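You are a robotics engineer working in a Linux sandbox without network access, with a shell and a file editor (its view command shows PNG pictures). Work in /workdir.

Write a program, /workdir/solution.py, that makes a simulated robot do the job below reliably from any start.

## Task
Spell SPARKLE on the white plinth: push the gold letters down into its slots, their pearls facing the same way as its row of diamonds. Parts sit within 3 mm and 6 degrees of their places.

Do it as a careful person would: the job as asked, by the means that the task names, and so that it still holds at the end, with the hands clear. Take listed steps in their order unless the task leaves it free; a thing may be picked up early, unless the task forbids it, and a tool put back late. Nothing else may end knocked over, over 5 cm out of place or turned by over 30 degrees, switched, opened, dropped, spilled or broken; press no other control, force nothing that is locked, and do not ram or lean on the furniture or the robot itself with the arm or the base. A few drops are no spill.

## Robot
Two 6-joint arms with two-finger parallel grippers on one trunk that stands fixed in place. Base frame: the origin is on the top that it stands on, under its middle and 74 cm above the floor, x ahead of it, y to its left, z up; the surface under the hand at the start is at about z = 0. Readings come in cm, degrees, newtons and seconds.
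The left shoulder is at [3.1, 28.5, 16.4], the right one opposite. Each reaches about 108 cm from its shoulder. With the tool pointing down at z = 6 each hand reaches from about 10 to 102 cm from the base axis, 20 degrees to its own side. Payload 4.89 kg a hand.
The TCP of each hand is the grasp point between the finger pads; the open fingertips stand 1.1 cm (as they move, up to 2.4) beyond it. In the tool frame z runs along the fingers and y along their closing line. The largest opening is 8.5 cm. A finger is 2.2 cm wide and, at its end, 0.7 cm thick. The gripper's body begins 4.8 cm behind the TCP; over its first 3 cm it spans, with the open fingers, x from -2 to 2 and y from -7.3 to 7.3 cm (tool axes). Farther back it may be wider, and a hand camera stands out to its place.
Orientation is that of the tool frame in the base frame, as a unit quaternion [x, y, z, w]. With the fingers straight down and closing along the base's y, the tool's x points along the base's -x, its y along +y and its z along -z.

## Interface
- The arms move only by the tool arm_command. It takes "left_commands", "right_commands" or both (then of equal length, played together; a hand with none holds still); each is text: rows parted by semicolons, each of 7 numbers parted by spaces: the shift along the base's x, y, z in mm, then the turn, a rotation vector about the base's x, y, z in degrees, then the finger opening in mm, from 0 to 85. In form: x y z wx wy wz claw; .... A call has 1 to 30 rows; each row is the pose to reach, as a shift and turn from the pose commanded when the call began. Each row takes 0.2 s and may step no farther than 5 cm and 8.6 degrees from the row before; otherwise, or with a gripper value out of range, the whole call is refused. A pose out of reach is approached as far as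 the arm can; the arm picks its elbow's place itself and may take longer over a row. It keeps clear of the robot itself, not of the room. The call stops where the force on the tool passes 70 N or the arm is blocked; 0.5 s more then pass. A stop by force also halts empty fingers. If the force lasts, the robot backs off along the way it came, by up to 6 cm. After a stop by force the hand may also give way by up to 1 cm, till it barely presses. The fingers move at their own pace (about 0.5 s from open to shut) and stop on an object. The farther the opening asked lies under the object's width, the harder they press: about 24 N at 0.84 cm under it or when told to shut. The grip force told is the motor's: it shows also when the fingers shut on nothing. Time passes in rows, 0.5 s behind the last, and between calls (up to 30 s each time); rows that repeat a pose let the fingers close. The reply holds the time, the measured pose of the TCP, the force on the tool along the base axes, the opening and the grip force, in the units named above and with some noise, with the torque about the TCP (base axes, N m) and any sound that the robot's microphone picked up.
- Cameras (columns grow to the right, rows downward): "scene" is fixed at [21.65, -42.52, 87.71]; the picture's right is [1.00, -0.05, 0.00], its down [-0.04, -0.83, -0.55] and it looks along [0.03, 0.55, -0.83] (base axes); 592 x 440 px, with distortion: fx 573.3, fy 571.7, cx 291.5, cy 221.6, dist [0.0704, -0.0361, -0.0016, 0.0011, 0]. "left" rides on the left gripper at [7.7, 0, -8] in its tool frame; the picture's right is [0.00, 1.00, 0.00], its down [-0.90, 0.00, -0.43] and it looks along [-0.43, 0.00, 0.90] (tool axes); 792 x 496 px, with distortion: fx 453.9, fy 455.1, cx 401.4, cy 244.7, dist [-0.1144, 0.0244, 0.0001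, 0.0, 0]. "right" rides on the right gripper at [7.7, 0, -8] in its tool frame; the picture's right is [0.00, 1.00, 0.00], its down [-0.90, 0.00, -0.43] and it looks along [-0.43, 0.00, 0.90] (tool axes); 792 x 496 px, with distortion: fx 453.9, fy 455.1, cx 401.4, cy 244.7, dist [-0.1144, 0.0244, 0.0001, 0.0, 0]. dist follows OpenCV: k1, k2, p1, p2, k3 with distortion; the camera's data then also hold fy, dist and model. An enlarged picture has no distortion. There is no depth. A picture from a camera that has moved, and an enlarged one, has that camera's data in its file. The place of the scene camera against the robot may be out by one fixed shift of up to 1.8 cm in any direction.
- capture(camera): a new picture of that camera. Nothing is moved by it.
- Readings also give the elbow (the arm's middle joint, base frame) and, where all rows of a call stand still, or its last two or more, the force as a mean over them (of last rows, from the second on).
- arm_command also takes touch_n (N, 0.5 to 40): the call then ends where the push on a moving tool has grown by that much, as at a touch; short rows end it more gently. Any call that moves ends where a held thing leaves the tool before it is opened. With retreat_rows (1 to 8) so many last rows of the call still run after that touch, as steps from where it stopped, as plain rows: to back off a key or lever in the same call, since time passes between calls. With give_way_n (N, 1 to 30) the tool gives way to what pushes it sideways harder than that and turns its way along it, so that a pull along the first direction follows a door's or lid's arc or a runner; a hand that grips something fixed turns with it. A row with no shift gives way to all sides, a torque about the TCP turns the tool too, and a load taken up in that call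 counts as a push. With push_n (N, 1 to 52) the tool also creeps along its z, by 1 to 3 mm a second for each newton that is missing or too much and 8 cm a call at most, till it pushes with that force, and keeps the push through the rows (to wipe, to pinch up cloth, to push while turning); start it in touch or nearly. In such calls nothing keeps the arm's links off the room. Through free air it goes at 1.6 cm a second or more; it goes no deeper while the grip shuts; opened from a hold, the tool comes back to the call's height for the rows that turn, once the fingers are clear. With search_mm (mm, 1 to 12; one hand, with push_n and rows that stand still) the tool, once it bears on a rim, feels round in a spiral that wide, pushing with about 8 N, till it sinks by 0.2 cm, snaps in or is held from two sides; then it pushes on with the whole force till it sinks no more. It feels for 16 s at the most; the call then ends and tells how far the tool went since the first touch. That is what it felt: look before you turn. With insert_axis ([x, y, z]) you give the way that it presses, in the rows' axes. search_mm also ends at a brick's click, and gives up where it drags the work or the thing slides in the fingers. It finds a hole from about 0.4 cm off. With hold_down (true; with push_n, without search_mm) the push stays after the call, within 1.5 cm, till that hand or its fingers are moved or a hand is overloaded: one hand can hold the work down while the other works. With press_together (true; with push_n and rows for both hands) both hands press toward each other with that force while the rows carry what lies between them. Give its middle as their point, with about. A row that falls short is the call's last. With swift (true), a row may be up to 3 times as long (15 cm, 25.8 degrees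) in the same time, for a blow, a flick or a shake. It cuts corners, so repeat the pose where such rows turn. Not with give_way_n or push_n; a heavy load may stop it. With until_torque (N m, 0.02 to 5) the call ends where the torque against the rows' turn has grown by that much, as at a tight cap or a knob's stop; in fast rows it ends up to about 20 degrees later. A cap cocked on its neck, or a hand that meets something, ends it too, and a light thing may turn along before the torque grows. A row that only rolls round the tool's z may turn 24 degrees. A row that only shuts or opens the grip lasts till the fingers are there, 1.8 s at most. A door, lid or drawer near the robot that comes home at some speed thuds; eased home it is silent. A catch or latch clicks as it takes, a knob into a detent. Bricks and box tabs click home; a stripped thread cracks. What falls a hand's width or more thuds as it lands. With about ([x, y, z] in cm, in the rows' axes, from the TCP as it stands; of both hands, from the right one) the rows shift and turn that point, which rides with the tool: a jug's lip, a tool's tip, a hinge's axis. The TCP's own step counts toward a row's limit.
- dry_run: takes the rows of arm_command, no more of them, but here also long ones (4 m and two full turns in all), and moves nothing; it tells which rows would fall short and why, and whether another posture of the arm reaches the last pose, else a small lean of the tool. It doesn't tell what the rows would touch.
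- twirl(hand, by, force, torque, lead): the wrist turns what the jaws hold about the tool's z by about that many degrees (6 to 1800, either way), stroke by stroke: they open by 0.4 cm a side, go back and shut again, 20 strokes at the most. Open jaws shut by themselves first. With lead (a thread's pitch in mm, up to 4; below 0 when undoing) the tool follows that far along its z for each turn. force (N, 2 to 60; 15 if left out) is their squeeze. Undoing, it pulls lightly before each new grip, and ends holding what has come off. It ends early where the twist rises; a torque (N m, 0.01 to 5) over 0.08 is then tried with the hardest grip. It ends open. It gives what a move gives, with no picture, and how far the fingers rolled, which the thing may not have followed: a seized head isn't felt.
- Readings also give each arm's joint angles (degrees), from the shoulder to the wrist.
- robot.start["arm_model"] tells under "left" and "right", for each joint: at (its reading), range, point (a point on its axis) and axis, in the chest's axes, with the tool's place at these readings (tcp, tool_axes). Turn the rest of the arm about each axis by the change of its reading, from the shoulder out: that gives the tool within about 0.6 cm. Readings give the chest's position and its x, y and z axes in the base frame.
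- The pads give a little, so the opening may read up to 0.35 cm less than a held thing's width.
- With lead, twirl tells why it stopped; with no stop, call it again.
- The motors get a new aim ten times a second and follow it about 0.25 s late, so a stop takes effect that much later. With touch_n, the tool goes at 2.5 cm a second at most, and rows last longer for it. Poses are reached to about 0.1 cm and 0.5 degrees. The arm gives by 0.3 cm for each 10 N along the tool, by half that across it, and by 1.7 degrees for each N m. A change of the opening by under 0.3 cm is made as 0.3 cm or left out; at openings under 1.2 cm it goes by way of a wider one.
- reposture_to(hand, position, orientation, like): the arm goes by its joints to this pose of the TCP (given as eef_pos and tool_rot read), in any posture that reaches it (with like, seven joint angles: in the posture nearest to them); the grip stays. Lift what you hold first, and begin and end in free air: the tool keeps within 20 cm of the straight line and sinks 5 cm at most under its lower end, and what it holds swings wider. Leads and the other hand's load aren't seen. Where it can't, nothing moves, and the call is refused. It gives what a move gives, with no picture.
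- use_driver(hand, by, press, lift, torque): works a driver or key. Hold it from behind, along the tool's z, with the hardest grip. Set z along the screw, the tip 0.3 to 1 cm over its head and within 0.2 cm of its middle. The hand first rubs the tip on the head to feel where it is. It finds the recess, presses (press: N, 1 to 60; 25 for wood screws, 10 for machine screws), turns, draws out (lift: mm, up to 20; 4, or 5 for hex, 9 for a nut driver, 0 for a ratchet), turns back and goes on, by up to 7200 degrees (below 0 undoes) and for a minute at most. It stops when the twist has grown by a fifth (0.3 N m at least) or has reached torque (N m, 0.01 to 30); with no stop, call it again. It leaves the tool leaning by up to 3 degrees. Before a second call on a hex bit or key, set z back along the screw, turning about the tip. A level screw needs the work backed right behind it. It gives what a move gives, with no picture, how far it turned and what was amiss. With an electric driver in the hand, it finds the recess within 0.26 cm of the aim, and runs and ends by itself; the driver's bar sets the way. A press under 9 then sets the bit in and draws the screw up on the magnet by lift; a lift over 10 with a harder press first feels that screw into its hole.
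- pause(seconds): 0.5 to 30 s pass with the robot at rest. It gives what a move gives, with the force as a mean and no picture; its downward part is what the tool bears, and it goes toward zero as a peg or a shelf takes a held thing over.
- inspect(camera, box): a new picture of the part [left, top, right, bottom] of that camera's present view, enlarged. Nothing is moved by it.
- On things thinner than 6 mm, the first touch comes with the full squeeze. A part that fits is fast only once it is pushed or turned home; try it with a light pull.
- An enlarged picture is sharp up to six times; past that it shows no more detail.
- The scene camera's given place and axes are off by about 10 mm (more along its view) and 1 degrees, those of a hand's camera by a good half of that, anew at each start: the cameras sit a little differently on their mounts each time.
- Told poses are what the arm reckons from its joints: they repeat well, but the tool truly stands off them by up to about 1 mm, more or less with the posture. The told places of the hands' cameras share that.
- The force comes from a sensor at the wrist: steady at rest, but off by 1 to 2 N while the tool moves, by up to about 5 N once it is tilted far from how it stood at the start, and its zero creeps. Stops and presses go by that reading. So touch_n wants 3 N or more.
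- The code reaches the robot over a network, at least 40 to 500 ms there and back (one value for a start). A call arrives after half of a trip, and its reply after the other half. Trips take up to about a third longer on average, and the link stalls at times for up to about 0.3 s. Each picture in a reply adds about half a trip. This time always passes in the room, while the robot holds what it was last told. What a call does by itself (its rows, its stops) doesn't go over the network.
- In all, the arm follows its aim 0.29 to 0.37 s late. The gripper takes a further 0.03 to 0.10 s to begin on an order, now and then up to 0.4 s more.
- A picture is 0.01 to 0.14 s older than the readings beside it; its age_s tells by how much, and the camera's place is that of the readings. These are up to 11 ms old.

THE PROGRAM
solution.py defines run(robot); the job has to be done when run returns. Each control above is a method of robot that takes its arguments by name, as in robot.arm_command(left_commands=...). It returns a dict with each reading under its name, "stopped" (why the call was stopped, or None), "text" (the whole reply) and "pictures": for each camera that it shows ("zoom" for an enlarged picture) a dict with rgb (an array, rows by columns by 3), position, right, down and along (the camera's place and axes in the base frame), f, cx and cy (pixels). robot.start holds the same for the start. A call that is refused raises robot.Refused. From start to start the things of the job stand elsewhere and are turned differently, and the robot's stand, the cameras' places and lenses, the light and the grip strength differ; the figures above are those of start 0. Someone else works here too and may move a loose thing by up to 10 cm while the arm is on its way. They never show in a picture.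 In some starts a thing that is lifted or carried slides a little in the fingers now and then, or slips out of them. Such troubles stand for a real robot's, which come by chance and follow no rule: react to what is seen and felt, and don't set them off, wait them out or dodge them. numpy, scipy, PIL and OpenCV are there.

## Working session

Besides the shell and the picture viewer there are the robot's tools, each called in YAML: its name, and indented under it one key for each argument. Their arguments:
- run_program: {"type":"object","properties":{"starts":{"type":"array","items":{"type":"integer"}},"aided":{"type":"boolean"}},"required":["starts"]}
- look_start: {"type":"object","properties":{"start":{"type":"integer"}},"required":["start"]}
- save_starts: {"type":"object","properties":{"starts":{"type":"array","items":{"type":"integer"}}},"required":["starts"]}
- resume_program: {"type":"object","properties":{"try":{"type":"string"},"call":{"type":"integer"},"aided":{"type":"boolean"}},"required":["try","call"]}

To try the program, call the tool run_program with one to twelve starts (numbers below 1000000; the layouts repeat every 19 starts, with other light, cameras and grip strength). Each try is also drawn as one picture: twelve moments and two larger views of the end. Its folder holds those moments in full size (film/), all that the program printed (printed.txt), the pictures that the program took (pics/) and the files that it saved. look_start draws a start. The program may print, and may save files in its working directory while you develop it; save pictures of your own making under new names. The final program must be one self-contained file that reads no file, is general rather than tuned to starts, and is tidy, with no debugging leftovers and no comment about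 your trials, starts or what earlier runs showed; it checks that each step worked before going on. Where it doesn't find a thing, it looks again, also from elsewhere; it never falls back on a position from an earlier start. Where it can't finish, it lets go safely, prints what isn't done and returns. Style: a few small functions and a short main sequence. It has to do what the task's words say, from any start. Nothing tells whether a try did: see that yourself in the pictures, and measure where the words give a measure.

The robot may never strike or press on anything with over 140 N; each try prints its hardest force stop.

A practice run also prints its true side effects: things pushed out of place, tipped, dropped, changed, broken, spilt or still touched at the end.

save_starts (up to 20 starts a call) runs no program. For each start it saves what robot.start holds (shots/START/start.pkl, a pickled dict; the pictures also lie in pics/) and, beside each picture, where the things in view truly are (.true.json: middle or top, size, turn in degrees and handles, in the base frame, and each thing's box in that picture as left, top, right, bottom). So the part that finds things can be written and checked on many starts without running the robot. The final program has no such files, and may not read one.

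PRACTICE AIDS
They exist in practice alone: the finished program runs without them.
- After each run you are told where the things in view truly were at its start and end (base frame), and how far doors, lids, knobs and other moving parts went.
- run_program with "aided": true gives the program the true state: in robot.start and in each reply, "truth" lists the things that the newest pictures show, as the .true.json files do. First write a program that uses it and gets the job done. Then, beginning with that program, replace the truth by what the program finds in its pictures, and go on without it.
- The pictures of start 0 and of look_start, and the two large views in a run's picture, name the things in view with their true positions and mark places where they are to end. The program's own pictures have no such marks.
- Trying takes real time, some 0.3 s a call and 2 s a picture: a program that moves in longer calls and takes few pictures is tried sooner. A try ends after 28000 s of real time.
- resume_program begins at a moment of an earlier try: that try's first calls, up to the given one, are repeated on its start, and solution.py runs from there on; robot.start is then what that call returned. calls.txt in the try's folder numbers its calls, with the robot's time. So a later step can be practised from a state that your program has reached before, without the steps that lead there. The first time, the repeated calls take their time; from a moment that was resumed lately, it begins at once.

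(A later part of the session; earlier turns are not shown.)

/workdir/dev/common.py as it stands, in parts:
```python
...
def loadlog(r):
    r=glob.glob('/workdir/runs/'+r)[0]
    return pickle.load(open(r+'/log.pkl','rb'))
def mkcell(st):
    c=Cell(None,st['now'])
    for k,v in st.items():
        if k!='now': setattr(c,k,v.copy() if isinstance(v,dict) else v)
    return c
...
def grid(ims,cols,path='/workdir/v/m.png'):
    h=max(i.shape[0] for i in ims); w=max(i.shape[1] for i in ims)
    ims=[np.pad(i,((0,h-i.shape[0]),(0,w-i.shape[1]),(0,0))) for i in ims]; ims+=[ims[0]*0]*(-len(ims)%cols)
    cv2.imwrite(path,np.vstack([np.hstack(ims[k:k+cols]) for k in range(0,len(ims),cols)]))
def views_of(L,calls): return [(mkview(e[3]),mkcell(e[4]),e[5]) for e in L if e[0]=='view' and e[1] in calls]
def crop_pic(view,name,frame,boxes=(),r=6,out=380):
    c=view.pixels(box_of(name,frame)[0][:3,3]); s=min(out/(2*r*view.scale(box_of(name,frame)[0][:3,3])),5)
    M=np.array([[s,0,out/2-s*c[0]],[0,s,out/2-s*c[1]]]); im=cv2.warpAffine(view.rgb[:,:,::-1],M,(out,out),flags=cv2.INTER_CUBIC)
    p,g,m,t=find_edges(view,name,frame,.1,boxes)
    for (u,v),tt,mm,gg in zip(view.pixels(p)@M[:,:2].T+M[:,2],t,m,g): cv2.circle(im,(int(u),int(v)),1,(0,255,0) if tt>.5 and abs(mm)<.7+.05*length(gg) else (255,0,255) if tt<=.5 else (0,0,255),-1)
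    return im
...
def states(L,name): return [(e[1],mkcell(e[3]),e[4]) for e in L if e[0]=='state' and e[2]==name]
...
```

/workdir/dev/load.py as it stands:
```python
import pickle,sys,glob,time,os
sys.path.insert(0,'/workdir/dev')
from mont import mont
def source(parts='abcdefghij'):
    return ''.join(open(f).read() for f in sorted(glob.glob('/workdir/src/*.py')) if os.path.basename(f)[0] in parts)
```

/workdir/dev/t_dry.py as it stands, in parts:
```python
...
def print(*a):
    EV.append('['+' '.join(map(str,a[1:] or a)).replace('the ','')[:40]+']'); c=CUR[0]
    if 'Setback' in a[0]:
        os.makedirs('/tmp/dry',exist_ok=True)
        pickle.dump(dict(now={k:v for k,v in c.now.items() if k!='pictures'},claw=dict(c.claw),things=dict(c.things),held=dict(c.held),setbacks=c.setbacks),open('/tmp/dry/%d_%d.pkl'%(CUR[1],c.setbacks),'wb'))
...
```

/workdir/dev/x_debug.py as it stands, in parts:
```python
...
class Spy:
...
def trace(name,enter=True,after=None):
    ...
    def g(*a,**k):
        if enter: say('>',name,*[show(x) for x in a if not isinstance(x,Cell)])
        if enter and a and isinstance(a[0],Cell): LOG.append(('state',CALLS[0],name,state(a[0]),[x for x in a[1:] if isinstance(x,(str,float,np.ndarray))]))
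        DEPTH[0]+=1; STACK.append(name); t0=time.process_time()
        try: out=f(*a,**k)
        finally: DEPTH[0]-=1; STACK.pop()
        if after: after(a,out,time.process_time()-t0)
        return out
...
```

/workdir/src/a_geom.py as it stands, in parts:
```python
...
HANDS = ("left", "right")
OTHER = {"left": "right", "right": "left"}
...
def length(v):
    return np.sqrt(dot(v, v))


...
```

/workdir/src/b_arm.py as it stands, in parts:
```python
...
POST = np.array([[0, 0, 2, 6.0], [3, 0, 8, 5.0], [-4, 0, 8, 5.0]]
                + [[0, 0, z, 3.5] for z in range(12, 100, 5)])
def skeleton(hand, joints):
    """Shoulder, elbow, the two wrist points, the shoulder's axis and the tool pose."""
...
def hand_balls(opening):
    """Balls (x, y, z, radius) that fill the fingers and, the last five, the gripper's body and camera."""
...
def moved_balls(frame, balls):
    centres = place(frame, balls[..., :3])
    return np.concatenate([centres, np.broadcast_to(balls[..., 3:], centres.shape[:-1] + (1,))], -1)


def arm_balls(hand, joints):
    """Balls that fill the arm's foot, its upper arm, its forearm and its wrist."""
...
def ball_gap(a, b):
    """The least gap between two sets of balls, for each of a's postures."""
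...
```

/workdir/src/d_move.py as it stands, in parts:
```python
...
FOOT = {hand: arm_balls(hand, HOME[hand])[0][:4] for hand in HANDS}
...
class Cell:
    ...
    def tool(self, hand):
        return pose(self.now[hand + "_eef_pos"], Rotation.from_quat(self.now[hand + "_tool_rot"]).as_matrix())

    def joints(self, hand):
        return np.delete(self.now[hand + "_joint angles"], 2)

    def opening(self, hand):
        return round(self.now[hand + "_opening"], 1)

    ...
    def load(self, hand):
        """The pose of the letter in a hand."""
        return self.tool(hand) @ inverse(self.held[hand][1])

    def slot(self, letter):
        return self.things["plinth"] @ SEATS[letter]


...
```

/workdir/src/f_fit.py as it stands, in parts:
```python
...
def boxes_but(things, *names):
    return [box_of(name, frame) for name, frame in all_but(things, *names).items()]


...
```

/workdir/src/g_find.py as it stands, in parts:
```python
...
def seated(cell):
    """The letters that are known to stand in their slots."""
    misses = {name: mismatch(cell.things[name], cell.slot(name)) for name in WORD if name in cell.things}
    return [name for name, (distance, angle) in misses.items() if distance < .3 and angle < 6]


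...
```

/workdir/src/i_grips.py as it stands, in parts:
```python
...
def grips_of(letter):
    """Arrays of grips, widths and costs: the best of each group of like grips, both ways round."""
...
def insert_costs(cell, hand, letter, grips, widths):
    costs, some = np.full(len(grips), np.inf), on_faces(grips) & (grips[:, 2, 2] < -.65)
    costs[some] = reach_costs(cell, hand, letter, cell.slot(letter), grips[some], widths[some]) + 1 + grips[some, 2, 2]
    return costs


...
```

```bash
cd /workdir; grep -v -E "^[a-z]|fit plinth|recognise|examine|relocate|   [SPRLETAK] at|plinth at|stand|sight_slot|> measure" runs/019_start53/trace.txt | cut -c1-200 | sed -n '18,150p'
```

```text
 105  252.2       fit R share 0.94 moved 0.02 0.3
 105  252.2      held R at [20.3, 27.91, 7.34] yaw -8.6 tilt 0 | true [20.4, 27.8, 7.3] -8.0 0 grip P([-0.66, -0.19, 5.09] r[-179.4, -0.2, -0.5]) open 1.2
 107  257.4    STOP stopped in row 17 (right hand): the force on the tool changed by as much as was asked; the commanded pose now lies on the row's line, as far along as the tool got [[-0.2, -0.3, 3.1
 109  257.4       fit R share 0.91 moved 0.02 0.1
 109  257.4      held R at [20.27, 27.94, 5.23] yaw -8.6 tilt 0 | true [20.4, 27.9, 5.2] -8.0 0 grip P([-0.64, -0.18, 5.09] r[-179.5, -0.1, -0.3]) open 1.2
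 111  261.4  > fetch
 111  261.4     plan K (1.43 left P([0.0, 1.71, 0.34] r[69.3, 69.3, -69.3]) 4.40) cpu 0.7
 111  261.4   > pick K left P([0.0, 1.71, 0.34] r[69.3, 69.3, -69.3]) 4.40
 116  280.2      fit K share 0.94 moved 0.06 0.2
 119  286.3      closed 4.4 want 4.40
 121  289.4     STOP stopped in row 6 (left hand): the held thing left the tool; the commanded pose is now the measured one [[-0.7, -1.2, 0.9], [1.0, 0.8, -0.1]]
Setback: K slipped out of the left hand
 122  291.5  > survey
 153  361.7  > fetch
 153  361.7     plan K (5.48 left P([-0.04, 2.25, 5.04] r[56.2, 51.9, -75.7]) 3.63) cpu 0.2
 153  361.7     plan L (0.58 right P([-1.4, -0.1, 4.31] r[180.0, 0.0, 0.0]) 1.20) cpu 1.2
 153  361.7   > pick L right P([-1.4, -0.1, 4.31] r[180.0, 0.0, 0.0]) 1.20
 156  370.8      fit L share 0.87 moved 0.08 0.1
 159  376.9      closed 1.2 want 1.20
 161  380.2  > insert right
 167  393.9       fit L share 0.85 moved 0.37 3.4
 167  393.9      held L at [30.23, 26.44, 13.43] yaw -8.9 tilt 4 | true [30.4, 26.3, 13.4] -9.0 3 grip P([-1.58, -0.18, 4.64] r[-179.8, 0.1, -5.6]) open 1.2
 171  398.6       fit L share 0.89 moved 0.03 0.2
 171  398.6      held L at [30.22, 26.4, 7.4] yaw -9.0 tilt 0 | true [30.3, 26.3, 7.4] -9.0 0 grip P([-1.59, -0.16, 4.63] r[-179.6, -0.2, -5.5]) open 1.2
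 173  403.8    STOP stopped in row 16 (right hand): the force on the tool changed by as much as was asked; the commanded pose now lies on the row's line, as far along as the tool got [[-1.9, -2.4, 0.2
 175  403.8       fit L share 0.92 moved 0.06 0.1
 175  403.8      held L at [30.17, 26.41, 5.25] yaw -8.5 tilt 0 | true [30.3, 26.3, 5.2] -8.0 0 grip P([-1.55, -0.18, 4.59] r[-179.6, -0.1, -5.6]) open 1.2
 177  407.9  > fetch
 177  407.9     plan K (5.50 left P([-0.04, 2.25, 5.04] r[52.4, -56.8, 79.5]) 3.63) cpu 0.2
 177  407.9     plan E (1.91 left P([-1.01, -0.1, 0.5] r[127.3, 0.0, 127.3]) 1.35) cpu 1.7
 177  407.9   > pick E left P([-1.01, -0.1, 0.5] r[127.3, 0.0, 127.3]) 1.35
 182  426.3      fit E share 0.91 moved 0.03 0.1
 185  432.6      closed 1.4 want 1.35
 187  436.0  > hand_over left
 187  436.0   = plan_handover (P([-0.7, -0.1, 5.01] r[0.0, 180.0, 0.0]) 1.20 P([41.71, 18.93, 20.1] r[21.1, 44.8, -76.9])) cpu 0.7
 191  445.7      fit E share 0.67 moved 0.02 0.8
 191  445.7      fit E share 0.70 moved 0.17 11.0
 191  445.7      fit E share 0.68 moved 0.09 11.0
 191  445.7      fit E share 0.68 moved 0.22 11.8
 191  445.7      fit E share 0.72 moved 0.60 4.5
 191  445.7      fit E share 0.45 moved 1.66 22.6
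 191  445.7      fit E share 0.62 moved 0.84 4.7
 191  445.7      fit E share 0.74 moved 1.02 2.7
 191  445.7      fit E share 0.76 moved 1.05 13.2
 191  445.7      fit E share 0.75 moved 1.15 11.7
 191  445.7      fit E share 0.60 moved 1.17 10.7
 191  445.7      fit E share 0.74 moved 0.77 8.5
 191  445.7      fit E share 0.46 moved 3.08 23.7
 191  445.7      fit E share 0.62 moved 0.80 4.8
 191  445.7     held E at [42.43, 17.18, 21.77] yaw -98.4 tilt 58 | true [42.3, 17.4, 21.7] -88.0 46 grip P([-0.64, -0.09, 0.13] r[-110.7, -2.7, -139.4]) open 1.4
Setback: E has shifted in the left hand
 191  445.7  > hand_over left
 191  445.7   = plan_handover (P([-0.78, -0.1, 4.93] r[178.5, 0.0, -23.5]) 1.20 P([40.92, -5.56, 18.53] r[21.1, 44.8, -76.9])) cpu 0.7
 196  460.1      fit E share 0.83 moved 0.17 5.2
 196  460.1     held E at [41.59, -6.97, 20.19] yaw -86.4 tilt 41 | true [41.5, -6.9, 20.1] -81.0 33 grip P([-0.71, -0.09, 0.32] r[-116.4, -2.1, -133.8]) open 1.4
 199  466.8     closed 1.2 want 1.20
 201  470.6  > insert right
 207  483.8       fit E share 0.94 moved 0.32 8.7
 207  483.8      held E at [35.01, 25.69, 13.63] yaw -8.3 tilt 8 | true [35.1, 25.6, 13.6] -8.0 8 grip P([-0.28, -0.19, 5.14] r[-175.8, -0.0, 36.4]) open 1.2
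 211  488.9       fit E share 0.93 moved 0.27 2.7
 211  488.9      held E at [35.16, 25.6, 7.14] yaw -9.1 tilt 3 | true [35.3, 25.5, 7.1] -9.0 3 grip P([-0.38, -0.16, 5.36] r[-176.9, -0.3, 32.4]) open 1.2
 213  494.3    STOP stopped in row 17 (right hand): the force on the tool changed by as much as was asked; the commanded pose now lies on the row's line, as far along as the tool got [[-1.6, -1.8, 0.5
 215  494.3       fit E share 0.90 moved 0.04 0.2
 215  494.3      held E at [35.08, 25.67, 5.23] yaw -8.9 tilt 0 | true [35.2, 25.6, 5.2] -9.0 0 grip P([-0.36, -0.19, 5.36] r[-176.9, -0.2, 32.2]) open 1.2
 217  498.5  > fetch
 217  498.5     plan K (5.49 left P([-0.04, 2.25, 5.04] r[52.4, -56.8, 79.5]) 3.63) cpu 0.2
 217  498.5     plan A (inf None None None) cpu 0.5
 217  498.5   > pick K left P([-0.04, 2.25, 5.04] r[52.4, -56.8, 79.5]) 3.63
 221  512.4      fit K share 0.93 moved 0.05 0.1
 224  518.5      closed 3.7 want 3.63
 227  522.1       fit K share 0.91 moved 0.08 1.0
 227  522.1      held K at [31.15, 62.7, 11.03] yaw 134.3 tilt 89 | true [31.1, 62.7, 10.9] 134.0 90 grip P([-0.03, 2.16, 5.05] r[53.4, -56.4, 79.3]) open 3.7
 227  522.1  > hand_over left
 227  522.1   = plan_handover (P([-0.0, -0.1, 5.71] r[0.0, 180.0, 0.0]) 1.20 P([46.08, 13.97, 18.37] r[57.2, -3.5, 17.5])) cpu 0.6
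 232  537.8      fit K share 0.88 moved 0.55 3.6
 232  537.8     held K at [46.59, 12.12, 19.48] yaw 10.9 tilt 57 | true [46.5, 12.0, 19.4] 11.0 57 grip P([-0.14, 2.31, 5.31] r[55.6, -55.0, 76.1]) open 3.6
 235  544.2     closed 1.2 want 1.20
 237  547.8  > insert right
 243  562.2       fit K share 0.94 moved 0.22 0.3
 243  562.2      held K at [25.04, 27.15, 13.9] yaw -8.6 tilt 0 | true [25.1, 27.1, 13.8] -9.0 0 grip P([0.16, -0.09, 5.61] r[-0.1, -179.4, -0.1]) open 1.2
 247  567.0       fit K share 0.75 moved 0.08 1.0
 247  567.0      held K at [25.19, 27.1, 7.35] yaw -9.1 tilt 1 | true [25.4, 27.1, 7.3] -9.0 0 grip P([0.14, -0.08, 5.6] r[-0.1, 179.6, 0.1]) open 1.2
 249  572.1    STOP stopped in row 16 (right hand): the force on the tool changed by as much as was asked; the commanded pose now lies on the row's line, as far along as the tool got [[1.2, 0.0, 2.2],
 251  572.1       fit K share 0.67 moved 0.15 2.9
 251  572.1       fit K share 0.61 moved 0.33 1.4
 251  572.1       fit K share 0.74 moved 0.40 6.6
 251  572.1       fit K share 0.58 moved 0.76 11.2
 251  572.1       fit K share 0.79 moved 1.04 16.1
 251  572.1      held K at [24.75, 27.23, 5.16] yaw -9.0 tilt 9 | true [25.3, 27.1, 5.2] -9.0 1 grip P([0.1, -0.08, 5.8] r[-0.7, 170.7, -0.9]) open 1.2
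 254  574.3       fit K share 0.74 moved 0.05 0.7
 254  574.3       fit K share 0.73 moved 0.16 1.5
 254  574.3       fit K share 0.73 moved 0.91 10.3
 254  574.3       fit K share 0.67 moved 0.15 3.8
 254  574.3       fit K share 0.61 moved 0.83 7.8
 254  574.3       fit K share 0.37 moved 0.62 4.1
 254  574.3       fit K share 0.51 moved 0.27 1.8
 254  574.3       fit K share 0.67 moved 0.49 3.2
 254  574.3       fit K share 0.68 moved 0.90 8.9
 254  574.3       fit K share 0.68 moved 1.04 15.1
 254  574.3       fit K share 0.58 moved 1.23 17.5
 254  574.3       fit K share 0.61 moved 1.46 21.0
 254  574.3       fit K share 0.43 moved 0.64 3.1
 254  574.3       fit K share 0.58 moved 0.74 22.4
 254  574.3      held K at [24.74, 27.22, 7.33] yaw -9.4 tilt 9 | true [25.3, 27.1, 7.4] -9.0 1 grip P([0.05, -0.08, 5.85] r[-1.2, 170.2, -0.5]) open 1.2
 256  579.1    STOP stopped in row 11 (right hand): the force on the tool changed by as much as was asked; the commanded pose now lies on the row's line, as far along as the tool got [[1.2, 0.1, 2.5],
 258  579.1       fit K share 0.73 moved 0.29 2.7
 258  579.1       fit K share 0.70 moved 0.19 1.2
 258  579.1       fit K share 0.78 moved 1.04 12.9
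 258  579.1       fit K share 0.59 moved 0.76 8.6
 258  579.1       fit K share 0.55 moved 0.80 5.2
 258  579.1       fit K share 0.52 moved 0.49 5.0
 258  579.1       fit K share 0.55 moved 0.39 4.6
 258  579.1       fit K share 0.65 moved 0.79 6.6
 258  579.1       fit K share 0.63 moved 0.68 4.8
 258  579.1       fit K share 0.60 moved 1.65 4.8
 258  579.1       fit K share 0.50 moved 0.76 9.2
 258  579.1       fit K share 0.56 moved 0.70 8.8
 258  579.1       fit K share 0.54 moved 1.47 14.7
 258  579.1       fit K share 0.66 moved 0.81 22.2
 258  579.1      held K at [25.28, 27.13, 5.97] yaw -8.7 tilt 3 | true [25.8, 27.1, 6.3] -8.0 10 grip P([0.1, -0.08, 6.03] r[-0.8, 172.8, -0.4]) open 1.2
 261  581.1       fit K share 0.68 moved 0.99 8.8
 261  581.1       fit K share 0.68 moved 0.32 3.0
 261  581.1       fit K share 0.64 moved 0.77 7.5
 261  581.1       fit K share 0.68 moved 0.87 14.3
 261  581.1       fit K share 0.59 moved 0.61 6.5
 261  581.1       fit K share 0.39 moved 0.57 2.2
 261  581.1       fit K share 0.48 moved 0.58 1.4
 261  581.1       fit K share 0.56 moved 0.07 7.1
 261  581.1       fit K share 0.53 moved 0.22 7.8
 261  581.1       fit K share 0.56 moved 1.61 7.7
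 261  581.1       fit K share 0.44 moved 0.60 15.2
 261  581.1       fit K share 0.58 moved 0.90 7.5
 261  581.1       fit K share 0.33 moved 0.81 12.6
```

```bash
cd /workdir; grep -E "^ *[0-9]+ .*SHORT|out of reach" runs/019_start53/trace.txt | cut -c1-220
```

```text
  14   24.4   SHORT P([25.24, 42.24, 37.01] r[-41.4, -164.1, -15.3]) t: 24.4
left hand out of reach, approached as far as the arm can: row 11 (row 11: the arm would meet the other arm; short by 1.1 cm and 0.0 degrees)
 298  645.1   SHORT P([38.76, -18.24, 37.01] r[163.9, -41.4, 15.0]) t: 645.1
left hand out of reach, approached as far as the arm can: row 7 (row 7: the arm would meet the robot's body; short by 0.4 cm and 1.0 degrees)
 335  728.5   SHORT P([13.11, 20.63, 18.92] r[-129.9, 34.5, -68.7]) t: 728.5
 403  895.8    SHORT P([18.52, 38.52, 12.52] r[-124.4, -80.2, 19.4]) t: 895.8
left hand out of reach, approached as far as the arm can: row 25 (row 25: the arm would meet the robot's body; short by 0.5 cm and 6.0 degrees)
 427  951.6    SHORT P([18.27, 38.76, 12.55] r[-168.2, 16.4, 45.5]) t: 951.6
left hand out of reach, approached as far as the arm can: row 21 (row 21: the arm would meet the robot's body; short by 0.4 cm and 2.0 degrees)
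 608 1349.7   SHORT P([7.58, 29.77, 6.99] r[-171.2, 12.4, 46.8]) t: 1349.7
right hand out of reach, approached as far as the arm can: row 4 (row 4: the arm would meet the other arm; short by 0.4 cm and 0.0 degrees)
 615 1353.7   SHORT P([7.57, 29.77, 7.01] r[-171.3, 12.2, 46.7]) t: 1353.7
right hand out of reach, approached as far as the arm can: row 3 (row 3: the arm would meet the other arm; short by 0.3 cm and 0.0 degrees)
 622 1357.7   SHORT P([7.68, 29.87, 7.04] r[-171.4, 12.1, 46.5]) t: 1357.7
right hand out of reach, approached as far as the arm can: row 3 (row 3: the arm would meet the other arm; short by 0.3 cm and 0.0 degrees)
 629 1361.8   SHORT P([7.48, 29.84, 7.0] r[-171.2, 12.2, 46.8]) t: 1361.8
right hand out of reach, approached as far as the arm can: row 3 (row 3: the arm would meet the other arm; short by 0.4 cm and 0.0 degrees)
 644 1376.1   SHORT P([7.59, 29.76, 6.99] r[-171.2, 12.4, 46.9]) t: 1376.1
right hand out of reach, approached as far as the arm can: row 3 (row 3: the arm would meet the other arm; short by 0.4 cm and 0.0 degrees)
 651 1380.2   SHORT P([7.58, 29.76, 7.02] r[-171.4, 12.3, 46.4]) t: 1380.2
right hand out of reach, approached as far as the arm can: row 3 (row 3: the arm would meet the other arm; short by 0.4 cm and 0.0 degrees)
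 658 1384.2   SHORT P([7.66, 29.79, 7.0] r[-171.2, 12.3, 46.9]) t: 1384.2
right hand out of reach, approached as far as the arm can: row 3 (row 3: the arm would meet the other arm; short by 0.4 cm and 0.0 degrees)
 665 1388.2   SHORT P([7.57, 29.84, 7.0] r[-171.2, 12.3, 47.0]) t: 1388.2
right hand out of reach, approached as far as the arm can: row 3 (row 3: the arm would meet the other arm; short by 0.3 cm and 0.0 degrees)
 679 1401.2   SHORT P([7.59, 29.79, 9.4] r[-171.3, 12.3, 46.6]) t: 1401.2
right hand out of reach, approached as far as the arm can: row 1 (row 1: the arm would meet the other arm; short by 0.4 cm and 0.0 degrees)
 911 1987.6   SHORT P([7.5, 29.8, 9.68] r[-173.2, 12.6, 40.8]) t: 1987.6
right hand out of reach, approached as far as the arm can: row 4 (row 4: the arm would meet the other arm; short by 0.4 cm and 0.0 degrees)
 918 1992.1   SHORT P([7.45, 29.79, 9.68] r[-173.2, 12.6, 40.7]) t: 1992.1
right hand out of reach, approached as far as the arm can: row 4 (row 4: the arm would meet the other arm; short by 0.3 cm and 0.0 degrees)
 925 1996.6   SHORT P([7.44, 29.68, 9.67] r[-173.3, 12.8, 40.2]) t: 1996.6
right hand out of reach, approached as far as the arm can: row 4 (row 4: the arm would meet the other arm; short by 0.4 cm and 0.0 degrees)
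 932 2001.0   SHORT P([7.43, 29.73, 9.69] r[-173.3, 12.6, 40.2]) t: 2001.0
right hand out of reach, approached as far as the arm can: row 3 (row 3: the arm would meet the other arm; short by 0.4 cm and 0.0 degrees)
 947 2016.0   SHORT P([7.24, 29.86, 9.57] r[-173.9, 12.2, 39.0]) t: 2016.0
right hand out of reach, approached as far as the arm can: row 3 (row 3: the arm would meet the other arm; short by 0.4 cm and 0.0 degrees)
 954 2020.1   SHORT P([7.23, 29.83, 9.59] r[-173.7, 12.4, 39.1]) t: 2020.1
right hand out of reach, approached as far as the arm can: row 3 (row 3: the arm would meet the other arm; short by 0.4 cm and 0.0 degrees)
 961 2024.1   SHORT P([7.22, 29.73, 9.59] r[-173.6, 12.4, 39.5]) t: 2024.1
right hand out of reach, approached as far as the arm can: row 3 (row 3: the arm would meet the other arm; short by 0.4 cm and 0.0 degrees)
 968 2028.1   SHORT P([7.4, 29.79, 9.59] r[-173.7, 12.5, 39.2]) t: 2028.1
right hand out of reach, approached as far as the arm can: row 3 (row 3: the arm would meet the other arm; short by 0.4 cm and 0.0 degrees)
1005 2107.4   SHORT P([7.45, 29.79, 9.08] r[-11.4, -149.3, -2.9]) t: 2107.4
right hand out of reach, approached as far as the arm can: row 14 (row 14: the arm would meet the other arm; short by 0.4 cm and 0.0 degrees)
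```

```bash
cd /workdir/dev; cat > t_a.py <<'E'
exec(open('/workdir/dev/common.py').read())
L=loadlog('019_start53')
ims=[]
for calls,l in (((190,191),'E'),((195,196),'E'),((246,247),'K'),((250,251),'K')):
    for v,c,t in views_of(L,calls):
        h=list(c.held)[0]; ims.append(crop_pic(v,l,c.load(h),boxes_but(c.things),r=7))
grid(ims,4)
def parts(c,h):
    j=c.joints(h); foot,upper,fore,end=arm_balls(h,j); return dict(foot=foot[:4],drum=foot[4:],upper=upper,fore=fore,end=end,grip=moved_balls(c.tool(h),hand_balls(c.opening(h))))
for e in L:
    if e[0]=='view' and e[1] in (15,16,609,645,680,912,948,1006):
        c=mkcell(e[4]); a,b=parts(c,'left'),parts(c,'right')
        print(e[1],c.joints('left').round(),c.joints('right').round(),sorted([(round(float(ball_gap(a[m],b[n])),1),m,n) for m in a for n in b])[:3])
E
timeout 300 python3 t_a.py
```

```text
609 [112.  -8. 123.  72. 121. -96.] [  68.   37.   81.  110.   60. -106.] [(1.8, 'foot', 'grip'), (7.2, 'drum', 'grip'), (8.3, 'foot', 'end')]
645 [ 108.  -21.  128.   80.  118. -134.] [  68.   37.   82.  111.   60. -106.] [(1.8, 'foot', 'grip'), (6.9, 'grip', 'grip'), (7.0, 'drum', 'grip')]
912 [ 108.  -21.  127.   79.  118. -134.] [  69.   35.   79.  109.   64. -104.] [(1.3, 'foot', 'grip'), (5.8, 'grip', 'grip'), (6.4, 'drum', 'grip')]
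948 [113. -38. 132.  76. 121. -80.] [  70.   35.   79.  108.   65. -103.] [(1.1, 'foot', 'grip'), (4.1, 'grip', 'grip'), (6.5, 'drum', 'grip')]
1006 [112.  -8. 123.  72. 121. -96.] [ 68.  37.  81. 110.  61.  75.] [(1.7, 'foot', 'grip'), (6.2, 'grip', 'grip'), (7.0, 'drum', 'grip')]
```

View /workdir/v/m.png

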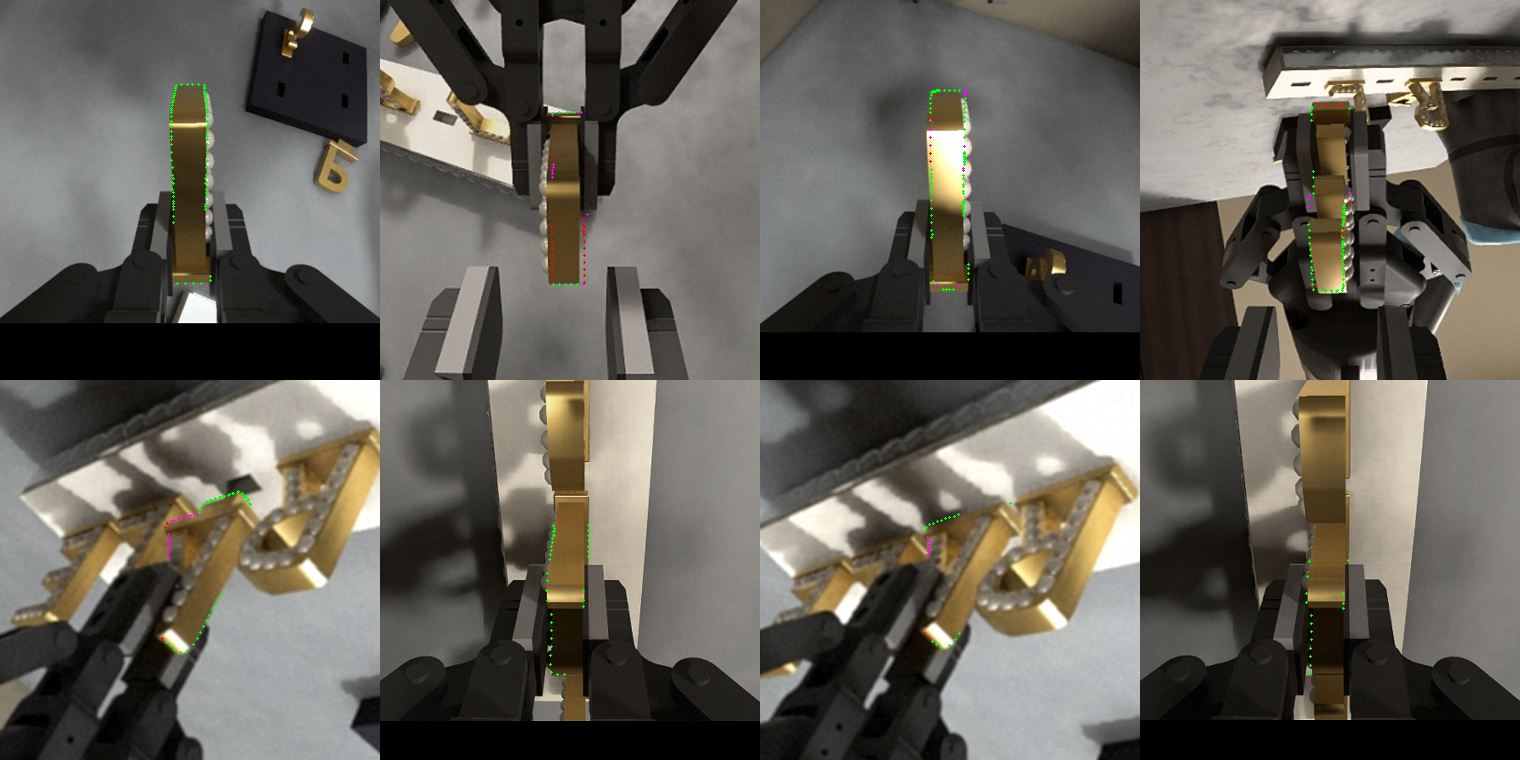

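```bash
cd /workdir/dev; cat t_short.py; cat > t_short.py <<'E'
exec(open('/workdir/dev/common.py').read())
import re,ast
def parts(h,j,op):
    foot,upper,fore,end=arm_balls(h,j); g=moved_balls(skeleton(h,j)[-1],hand_balls(op)); return dict(foot=foot[:4],drum=foot[4:],upper=upper,fore=fore,end=end,fing=g[:-5],body=g[-5:])
seen=set()
for f in sorted(glob.glob('/workdir/runs/0[12]*/trace.txt')):
    for b in open(f).read().split('SHORT')[1:]:
        b=b[:1500]; m=re.search(r'(left|right) hand out of reach.*?\(row \d+: ([^;]*);',b)
        if not m: continue
        h=m[1]; J={k:np.delete(ast.literal_eval(re.search(k+r'_joint angles: (.*)',b)[1]),2) for k in HANDS}; O={k:round(float(re.search(k+r'_opening: (.*)',b)[1]),1) for k in HANDS}
        a,o=parts(h,J[h],O[h]),parts(OTHER[h],J[OTHER[h]],O[OTHER[h]])
        if 'other arm' in m[2]: g=[(round(float(ball_gap(a[p],o[q])),1),p,q) for p in a for q in o]
        else: g=[(round(float(ball_gap(a[p],POST)),1),p,'post z%.0f'%a[p][np.argmin(length(a[p][:,:2])-a[p][:,3]),2]) for p in a if p not in('foot','drum')]+[(round(float(ball_gap(a[p],a[q])),1),p,q) for p in('end','fing','body') for q in('foot','drum','upper')]+[(round(float(ball_gap(a['body'],a['fore'][3:])),1),'body','fore')]
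        key=(m[2],sorted(g)[0])
        if key not in seen: seen.add(key); print(f.split('/')[3],h,m[2][-22:],J[h].round(),sorted(g)[:2])
E
timeout 300 python3 t_short.py
```

```text
exec(open('/workdir/dev/common.py').read())
import re
seen=set()
for r in sorted(glob.glob('/workdir/runs/01[156]*/trace.txt')):
    T=open(r).read()
    for m in re.finditer(r'SHORT P.*?chest position',T,re.S):
        t=m.group(0); J={h:np.delete(eval(re.search(h+r'_joint angles: (\[.*?\])',t).group(1)),2) for h in HANDS}
        op={h:round(float(re.search(h+r'_opening: (\S+)',t).group(1)),1) for h in HANDS}
        w=re.search(r'(left|right) hand out of reach.*?\((.*?)\)\n',t)
        if not w: continue
        h=w.group(1); key=tuple((J[h]/3).round())
        if key in seen: continue
        seen.add(key)
        def parts(h):
            foot,upper,fore,end=arm_balls(h,J[h]); return dict(foot=foot,upper=upper,fore=fore,end=end,grip=moved_balls(skeleton(h,J[h])[-1],hand_balls(op[h])))
        P=parts(h); out=[]
        obs={'post':POST}|{'o'+k:v for k,v in parts(OTHER[h]).items()}
        for a,A in P.items():
            for b,B in obs.items():
                D=cdist(A[:,:3],B[:,:3])-A[:,3:]-B[:,3]; i,j=np.unravel_index(D.argmin(),D.shape); out.append((D.min(),a,i,b,A[i,:3].round(),B[j,:3].round()))
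        for a in('end','grip'):
            for b in('foot','upper'):
                A,B=P[a],P[b]; D=cdist(A[:,:3],B[:,:3])-A[:,3:]-B[:,3]; i,j=np.unravel_index(D.argmin(),D.shape); out.append((D.min(),a,i,b,A[i,:3].round(),B[j,:3].round()))
        out.sort(key=lambda x:x[0]); print(r[14:25],h[0],J[h].round(),w.group(2)[8:60]); print('      ',[(round(float(o[0]),1),o[1],int(o[2]),o[3],o[4].tolist(),o[5].tolist()) for o in out[:2]])
011_start12 right uld meet the other arm [57. 11. 74. 90. 79. 70.] [(3.9, 'body', 'upper'), (4.5, 'body', 'fore')]
011_start12 left uld meet the other arm [-43. -19. 101.  66.  75.  78.] [(3.9, 'upper', 'body'), (4.6, 'fore', 'body')]
011_start14 right uld meet the other arm [52. 13. 64. 71. 80. 27.] [(4.5, 'fing', 'fore'), (5.0, 'fing', 'upper')]
011_start2 left  meet the robot's body [  96.  -14.  142.   98.  147. -129.] [(3.6, 'body', 'fore'), (4.9, 'body', 'post z24')]
016_start19 right  meet the robot's body [ 79.  14. 114. 132. 104.  67.] [(-6.1, 'end', 'post z34'), (4.0, 'body', 'post z19')]
016_start19 right  meet the robot's body [ 79.  14. 114. 132. 104.  67.] [(-6.3, 'end', 'post z34'), (4.0, 'body', 'post z19')]
016_start19 right  meet the robot's body [ 79.  14. 114. 133. 104.  67.] [(-6.4, 'end', 'post z34'), (4.0, 'body', 'post z19')]
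016_start19 left  meet the robot's body [-84. -20. 134.  70.  86.   4.] [(2.6, 'fing', 'drum'), (6.6, 'fing', 'upper')]
016_start34 left uld meet the other arm [ 12.  -7.  59.  51.  90. -34.] [(-0.6, 'fing', 'end'), (4.2, 'fing', 'body')]
016_start34 left  meet the robot's body [ 94. -15.  81.  70.  82.  -6.] [(4.0, 'fing', 'post z55'), (5.1, 'end', 'post z77')]
016_start34 left  meet the robot's body [ 98. -12.  71.  62.  85.  -5.] [(5.6, 'fing', 'post z59'), (7.3, 'end', 'post z81')]
016_start34 left  meet the robot's body [ 98. -12.  71.  62.  85.  -4.] [(5.7, 'fing', 'post z60'), (7.3, 'end', 'post z81')]
016_start34 left  meet the robot's body [ 97.  -8.  53.  45.  94. -11.] [(5.9, 'fing', 'post z66'), (7.9, 'body', 'post z72')]
016_start35 left  meet the robot's body [104.  -9.  81.  68.  88.  -1.] [(3.9, 'end', 'post z70'), (4.3, 'fore', 'post z70')]
016_start36 left  meet the robot's body [116.  -1. 104.  63. 123. -82.] [(4.3, 'end', 'post z50'), (4.8, 'body', 'fore')]
016_start36 left  meet the robot's body [ 99. -11.  76.  65.  90.  -0.] [(4.6, 'fing', 'post z54'), (7.0, 'end', 'post z77')]
016_start36 left  meet the robot's body [  90.  -17.  140.  104.  146. -135.] [(3.7, 'body', 'fore'), (5.3, 'body', 'post z28')]
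016_start37 left  meet the robot's body [104.  -9.  83.  74.  90.   1.] [(3.6, 'end', 'post z69'), (4.0, 'fore', 'post z69')]
019_start47 left uld meet the other arm [-59.  -7.  84.  76.  94. -65.] [(2.3, 'upper', 'body'), (4.9, 'fore', 'body')]
019_start53 left  meet the robot's body [  92.  -47.   86.  117.  116. -133.] [(7.0, 'body', 'fore'), (18.1, 'fing', 'post z83')]
019_start53 left  meet the robot's body [  -1.  -32.  144.   86.  113. -117.] [(4.2, 'fing', 'drum'), (4.7, 'fing', 'foot')]
019_start53 left  meet the robot's body [-15. -33. 139.  80. 103. 133.] [(4.4, 'fing', 'drum'), (6.4, 'fing', 'foot')]
019_start53 right uld meet the other arm [  68.   37.   81.  110.   60. -106.] [(1.8, 'fing', 'foot'), (3.7, 'body', 'foot')]
019_start53 right uld meet the other arm [  68.   37.   81.  110.   60. -106.] [(1.7, 'fing', 'foot'), (3.6, 'body', 'foot')]
019_start53 right uld meet the other arm [  68.   37.   81.  110.   60. -106.] [(1.9, 'fing', 'foot'), (3.7, 'body', 'foot')]
019_start53 right uld meet the other arm [  69.   35.   79.  109.   64. -104.] [(1.3, 'fing', 'foot'), (3.9, 'body', 'foot')]
019_start53 right uld meet the other arm [  70.   35.   79.  108.   65. -103.] [(1.2, 'fing', 'foot'), (4.0, 'body', 'foot')]
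019_start53 right uld meet the other arm [  70.   35.   79.  108.   65. -103.] [(1.1, 'fing', 'foot'), (3.9, 'body', 'foot')]
```

```bash
cd /workdir/dev; cat > t_a.py <<'E'
exec(open('/workdir/dev/common.py').read())
L=loadlog('019_start53')
for call,c,a in states(L,'insert'):
    l,g=c.held[a[0]]
    if l!='S': continue
    print(call,a,seated(c),g[:3,3].round(1),g[:3,2].round(2))
    last=c
for c in ([c for call,c,a in states(L,'insert') if c.held[a[0]][0]=='S'][0],last):
  grips,widths,costs=grips_of('S')
  for h in HANDS:
    ic=insert_costs(c,h,'S',grips,widths); ok=np.flatnonzero(np.isfinite(ic)); print(h,len(ok))
    R=[(float(ball_gap(moved_balls(c.slot('S')@grips[k],hand_balls(2.6)),FOOT['left'])),ic[k]+costs[k],k) for k in ok]
    for gap,cost,k in sorted(R,key=lambda r:r[1])[:4]+sorted(R)[::-1][:4]: print('  gap %.1f cost %.2f'%(gap,cost),grips[k][:3,3].round(1),grips[k][:3,2].round(2),grips[k][:3,0].round(2))
E
timeout 300 python3 t_a.py
```

```text
596 ['right'] ['A', 'R', 'K', 'L', 'E'] [ 1.9 -0.1  4.7] [-0.5   0.01 -0.87]
633 ['right'] ['A', 'R', 'K', 'L', 'E'] [ 2.1 -0.1  4.8] [-0.51 -0.01 -0.86]
669 ['right'] ['A', 'R', 'K', 'L', 'E'] [ 2.1 -0.1  4.8] [-0.51 -0.01 -0.86]
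709 ['right'] ['A', 'R', 'K', 'L', 'E'] [ 2.1 -0.1  4.8] [-0.51 -0.01 -0.86]
897 ['right'] ['P', 'A', 'R', 'K', 'L', 'E'] [ 1.9 -0.1  6.8] [-0.5   0.01 -0.87]
936 ['right'] ['P', 'A', 'R', 'K', 'L', 'E'] [ 2.  -0.1  7.5] [-0.44 -0.01 -0.9 ]
992 ['right'] ['P', 'A', 'R', 'K', 'L', 'E'] [ 2.  -0.1  6.8] [-0.5  -0.   -0.86]
left 0
right 13
  gap 1.5 cost 1.03 [ 1.9 -0.1  4.7] [-0.5   0.   -0.87] [-0.87  0.    0.5 ]
  gap 1.5 cost 1.03 [ 1.9 -0.1  4.7] [-0.5   0.   -0.87] [ 0.87  0.   -0.5 ]
  gap 1.5 cost 1.27 [ 1.9 -0.1  4. ] [-0.5   0.   -0.87] [-0.87  0.    0.5 ]
  gap 1.6 cost 1.28 [ 1.  -0.1  5.7] [-0.71  0.   -0.71] [-0.71  0.    0.71]
  gap 2.4 cost 1.62 [ 2.4 -0.1  6.4] [-0.71  0.   -0.71] [-0.71  0.    0.71]
  gap 1.7 cost 1.57 [ 1.  -0.1  5. ] [-0.71  0.   -0.71] [-0.71  0.    0.71]
  gap 1.6 cost 1.28 [ 1.  -0.1  5.7] [-0.71  0.   -0.71] [-0.71  0.    0.71]
  gap 1.5 cost 1.27 [ 1.9 -0.1  4. ] [-0.5   0.   -0.87] [-0.87  0.    0.5 ]
left 0
right 3
  gap 1.3 cost 1.46 [ 1.9 -0.1  6.8] [-0.5   0.   -0.87] [-0.87  0.    0.5 ]
  gap 1.3 cost 1.46 [ 1.9 -0.1  6.8] [-0.5   0.   -0.87] [ 0.87  0.   -0.5 ]
  gap 1.3 cost 2.03 [ 1.  -0.1  7.1] [-0.71  0.   -0.71] [-0.71  0.    0.71]
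  gap 1.3 cost 2.03 [ 1.  -0.1  7.1] [-0.71  0.   -0.71] [-0.71  0.    0.71]
  gap 1.3 cost 1.46 [ 1.9 -0.1  6.8] [-0.5   0.   -0.87] [ 0.87  0.   -0.5 ]
  gap 1.3 cost 1.46 [ 1.9 -0.1  6.8] [-0.5   0.   -0.87] [-0.87  0.    0.5 ]
```

```bash
cd /workdir; grep -v -E "fit |recognise|examine|relocate|   [SPRLETA] at|plinth at|stand|sight_slot|> measure" runs/019_start53/trace.txt | awk '$1>=262 && $1<=345 || /^Setback/' | cut -c1-250 | head -50; grep -A12 "^ 335 .*SHORT" runs/019_start53/trace.txt | cut -c1-250; echo; grep -v -E "^[a-z]|fit plinth|recognise|examine|relocate|   [KPRLETA] at|plinth at|stand|sight_slot|> measure" runs/019_start47/trace.txt | awk '$1>=235 && $1<=345 || /^Setback/' | cut -c1-200
```

```text
Setback: K slipped out of the left hand
Setback: E has shifted in the left hand
 263  587.2    STOP stopped in row 16 (right hand): the force on the tool changed by as much as was asked; the commanded pose now lies on the row's line, as far along as the tool got [[1.1, -0.1, 2.1], [0.1, -0.1, 0.9]]
 265  587.2      held K at [23.79, 27.42, 6.49] yaw -8.1 tilt 56 | true [25.5, 27.1, 5.2] -10.0 1 grip P([-0.69, -0.22, 5.01] r[2.3, 125.5, 1.7]) open 1.2
 268  588.9      held K at [24.72, 27.23, 5.18] yaw -9.9 tilt 11 | true [25.5, 27.1, 5.2] -10.0 1 grip P([0.17, -0.1, 5.84] r[-0.5, 170.2, 0.1]) open 1.2
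 270  593.2    STOP stopped in row 9 (right hand): the force on the tool changed by as much as was asked; the commanded pose now lies on the row's line, as far along as the tool got [[1.2, 0.2, 2.0], [0.3, -0.3, 1.0]]
 272  593.2      held K at [24.91, 27.1, 6.03] yaw -8.9 tilt 2 | true [25.6, 27.0, 6.3] -8.0 6 grip P([0.16, -0.08, 5.99] r[-0.6, 169.1, -0.8]) open 1.2
Setback: K does not go into its slot
 274  597.0  > insert right
 282  612.5      held K at [25.7, 27.03, 14.17] yaw -7.6 tilt 8 | true [25.8, 27.0, 14.1] -8.0 7 grip P([0.03, -0.1, 5.69] r[0.5, 177.1, -0.4]) open 1.2
 286  617.6      held K at [25.24, 27.04, 7.33] yaw -8.5 tilt 0 | true [25.3, 27.0, 7.3] -9.0 1 grip P([0.05, -0.07, 5.68] r[0.5, 177.5, -0.1]) open 1.2
 288  623.2    STOP stopped in row 17 (right hand): the force on the tool changed by as much as was asked; the commanded pose now lies on the row's line, as far along as the tool got [[-0.6, -0.9, 3.4], [0.5, -0.4, 0.7]]
 290  623.2      held K at [24.62, 27.06, 5.12] yaw -10.8 tilt 36 | true [25.4, 27.1, 5.2] -9.0 1 grip P([2.56, -0.01, 4.79] r[2.9, -147.1, -3.8]) open 1.2
 293  625.4      held K at [24.62, 27.21, 6.92] yaw -12.5 tilt 35 | true [25.4, 27.1, 7.0] -9.0 1 grip P([2.6, -0.0, 4.78] r[3.7, -147.5, -0.4]) open 1.2
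 294  628.5    STOP stopped in row 9 (right hand): the force on the tool changed by as much as was asked; the commanded pose now lies on the row's line, as far along as the tool got [[-1.1, -0.5, 3.6], [-1.5, 0.6, 2.3]]
Setback: the right hand met something
 295  630.2  > survey
 298  645.1   SHORT P([38.76, -18.24, 37.01] r[163.9, -41.4, 15.0]) t: 645.1
 323  692.3  > hand_over right
 323  692.3   = plan_handover (P([-1.01, -0.1, 0.5] r[127.3, 0.0, 127.3]) 1.35 P([49.34, 25.07, 23.06] r[35.4, 8.5, -100.5])) cpu 0.7
 328  706.0     held K at [48.65, 23.77, 24.68] yaw -103.7 tilt 22 | true [49.1, 24.3, 23.9] -78.0 64 grip P([2.69, 0.04, 4.53] r[3.9, -135.9, 0.9]) open 1.2
Setback: K has shifted in the right hand
 328  706.0  > hand_over right
 328  706.0   = plan_handover (P([-1.01, -0.1, 0.5] r[127.3, 0.0, 127.3]) 1.35 P([38.96, 23.45, 17.14] r[30.4, 1.6, -112.7])) cpu 0.7
 332  711.1     held K at [38.48, 23.17, 19.01] yaw -97.1 tilt 61 | true [38.7, 23.4, 18.6] -83.0 69 grip P([0.73, -0.11, 6.29] r[4.6, -173.3, 0.7]) open 1.2
Setback: K has shifted in the right hand
 332  711.1  > insert right
 335  728.5   SHORT P([13.11, 20.63, 18.92] r[-129.9, 34.5, -68.7]) t: 728.5
 336  733.2    STOP stopped in row 21 (left hand): the arm was blocked (arm near the robot's body); the commanded pose is now the measured one [[0.0, -1.1, 0.7], [0.4, -0.3, -0.4]]
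Setback: the left arm was stopped on its way
 337  734.6  > put_down right
 340  746.2    STOP stopped in row 7 (right hand): the force on the tool changed by as much as was asked; the commanded pose now lies on the row's line, as far along as the tool got [[0.5, -1.1, 1.8], [0.6, 0.6, 0.1]]
 342  750.0  > survey
Setback: the left arm fell short
Setback: no letter lay within the fingers' reach
Setback: S slipped out of the right hand
Setback: S slipped out of the right hand
Setback: S does not go into its slot
Setback: S does not go into its slot
Setback: the right hand met something
Setback: S has turned in the right hand
Setback: P slipped out of the right hand
Setback: S does not go into its slot
Setback: S does not go into its slot
 335  728.5   SHORT P([13.11, 20.63, 18.92] r[-129.9, 34.5, -68.7]) t: 728.5
left_eef_pos: [7.66, 24.6, 30.9]
left_tool_rot: [0.939, 0.241, 0.244, 0.008]
left_contact_force: [0.8, -0.5, 2.7]
left_torque: [0.08, 0.28, 0.06]
left_opening: 8.53
left_grasp_force: 0.0
left_joint angles: [-26.9, -96.3, 0.0, 120.2, 51.4, 83.2, -176.5]
left_elbow: [-31.4, 22.3, 11.8]
right_eef_pos: [26.19, 26.81, 17.67]
right_tool_rot: [0.049, 0.997, 0.004, -0.058]
right_contact_force: [0.4, -0.2, -0.4]
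right_torque: [0.01, 0.05, 0.0]

 236  600.7      fit S share 0.95 moved 0.07 0.1
 239  608.6      closed 4.4 want 4.40
 242  612.9       fit S share 0.91 moved 0.10 1.2
 242  612.9      held S at [46.27, -8.76, 11.0] yaw 83.7 tilt 90 | true [46.2, -8.7, 11.0] 83.0 90 grip P([0.05, 1.7, 0.35] r[69.8, 68.4, -69.5]) open 4.4
 242  612.9  > hand_over right
 242  612.9   = plan_handover (P([0.51, -0.1, 5.39] r[-0.0, -150.0, -0.0]) 1.20 P([39.79, 26.72, 17.89] r[67.2, 52.6, 137.4])) cpu 1.1
 247  628.8      fit S share 0.95 moved 0.10 0.7
 247  628.8     held S at [41.67, 27.73, 19.01] yaw 138.5 tilt 63 | true [41.7, 27.7, 19.0] 138.0 63 grip P([-0.04, 1.65, 0.4] r[69.1, 68.6, -69.2]) open 4.4
 250  636.9     closed 1.2 want 1.20
 252  641.1  > insert left
 259  658.9       fit S share 0.93 moved 0.28 3.7
 259  658.9      held S at [17.08, 32.04, 13.6] yaw -33.5 tilt 4 | true [17.0, 32.2, 13.6] -33.0 4 grip P([0.31, -0.06, 5.63] r[0.6, -153.6, 0.1]) open 1.2
Setback: S has turned in the left hand
 259  658.9  > hand_over left
 259  658.9   = plan_handover (P([1.01, -0.1, 0.5] r[127.3, 0.0, -127.3]) 1.35 P([37.08, 22.42, 18.24] r[-7.8, -56.1, -23.1])) cpu 0.5
 264  673.4      fit S share 0.90 moved 0.06 3.3
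 264  673.4     held S at [35.16, 23.16, 19.45] yaw -29.7 tilt 60 | true [35.2, 23.2, 19.4] -28.0 57 grip P([0.6, -0.09, 5.63] r[0.5, -150.4, 0.2]) open 1.2
 267  681.8     closed 1.4 want 1.35
 269  686.0  > hand_over right
 269  686.0   = plan_handover (P([0.51, -0.1, 5.39] r[-0.0, -150.0, -0.0]) 1.20 P([38.72, 20.44, 18.65] r[-45.4, -40.7, -47.2])) cpu 0.9
 273  693.6      fit S share 0.93 moved 0.18 2.8
 273  693.6     held S at [38.15, 22.34, 19.97] yaw -37.8 tilt 58 | true [38.1, 22.4, 19.9] -38.0 57 grip P([1.03, 0.06, 0.6] r[-129.3, -1.7, 123.4]) open 1.4
 276  701.7     closed 1.2 want 1.20
 278  706.2  > insert left
 283  715.2       fit S share 0.93 moved 0.30 4.0
 283  715.2      held S at [17.13, 32.11, 13.65] yaw -33.7 tilt 4 | true [17.0, 32.2, 13.6] -33.0 4 grip P([0.4, -0.09, 5.63] r[0.6, -154.2, 0.2]) open 1.2
Setback: S has turned in the left hand
 283  715.2  > hand_over left
 283  715.2   = plan_handover (P([1.01, -0.1, 0.5] r[127.3, 0.0, -127.3]) 1.35 P([41.55, -0.57, 17.27] r[-45.4, -40.7, -47.2])) cpu 0.5
Setback: the right arm has no free way
 284  722.3  > hand_over left
 284  722.3   = plan_handover (P([-1.01, -0.1, 0.5] r[127.3, 0.0, 127.3]) 1.35 P([45.8, -3.06, 18.49] r[-37.7, 8.3, 109.7])) cpu 0.4
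 290  743.3      fit S share 0.82 moved 0.33 4.0
 290  743.3     held S at [44.92, -2.23, 20.22] yaw 109.6 tilt 37 | true [45.0, -2.3, 20.4] 109.0 36 grip P([0.12, -0.2, 5.94] r[-0.4, -158.1, -0.2]) open 1.2
 293  751.3     closed 1.4 want 1.35
 295  755.5  > put_down right
 299  775.2    STOP stopped in row 11 (right hand): the force on the tool changed by as much as was asked; the commanded pose now lies on the row's line, as far along as the tool got [[-1.1, 0.3, -0.4
 302  781.0  > survey
 332  849.3     S at [51.12, 0.89, 2.06] yaw -4.8 tilt 95 | true [51.2, 0.9, 2.0] 1.0 95
 332  849.3  > fetch
 332  849.3     plan S (2.06 left P([-1.01, -0.1, 1.9] r[127.3, 0.0, 127.3]) 1.20) cpu 0.7
 332  849.3   > pick S left P([-1.01, -0.1, 1.9] r[127.3, 0.0, 127.3]) 1.20
 337  866.2      fit S share 0.95 moved 0.16 0.0
 340  873.7      closed 1.2 want 1.20
 342  878.0  > hand_over left
 342  878.0   = plan_handover (P([1.21, -0.1, 6.79] r[-0.0, -150.0, -0.0]) 1.20 P([42.69, -1.33, 20.01] r[24.2, 20.4, -40.1])) cpu 0.6
```

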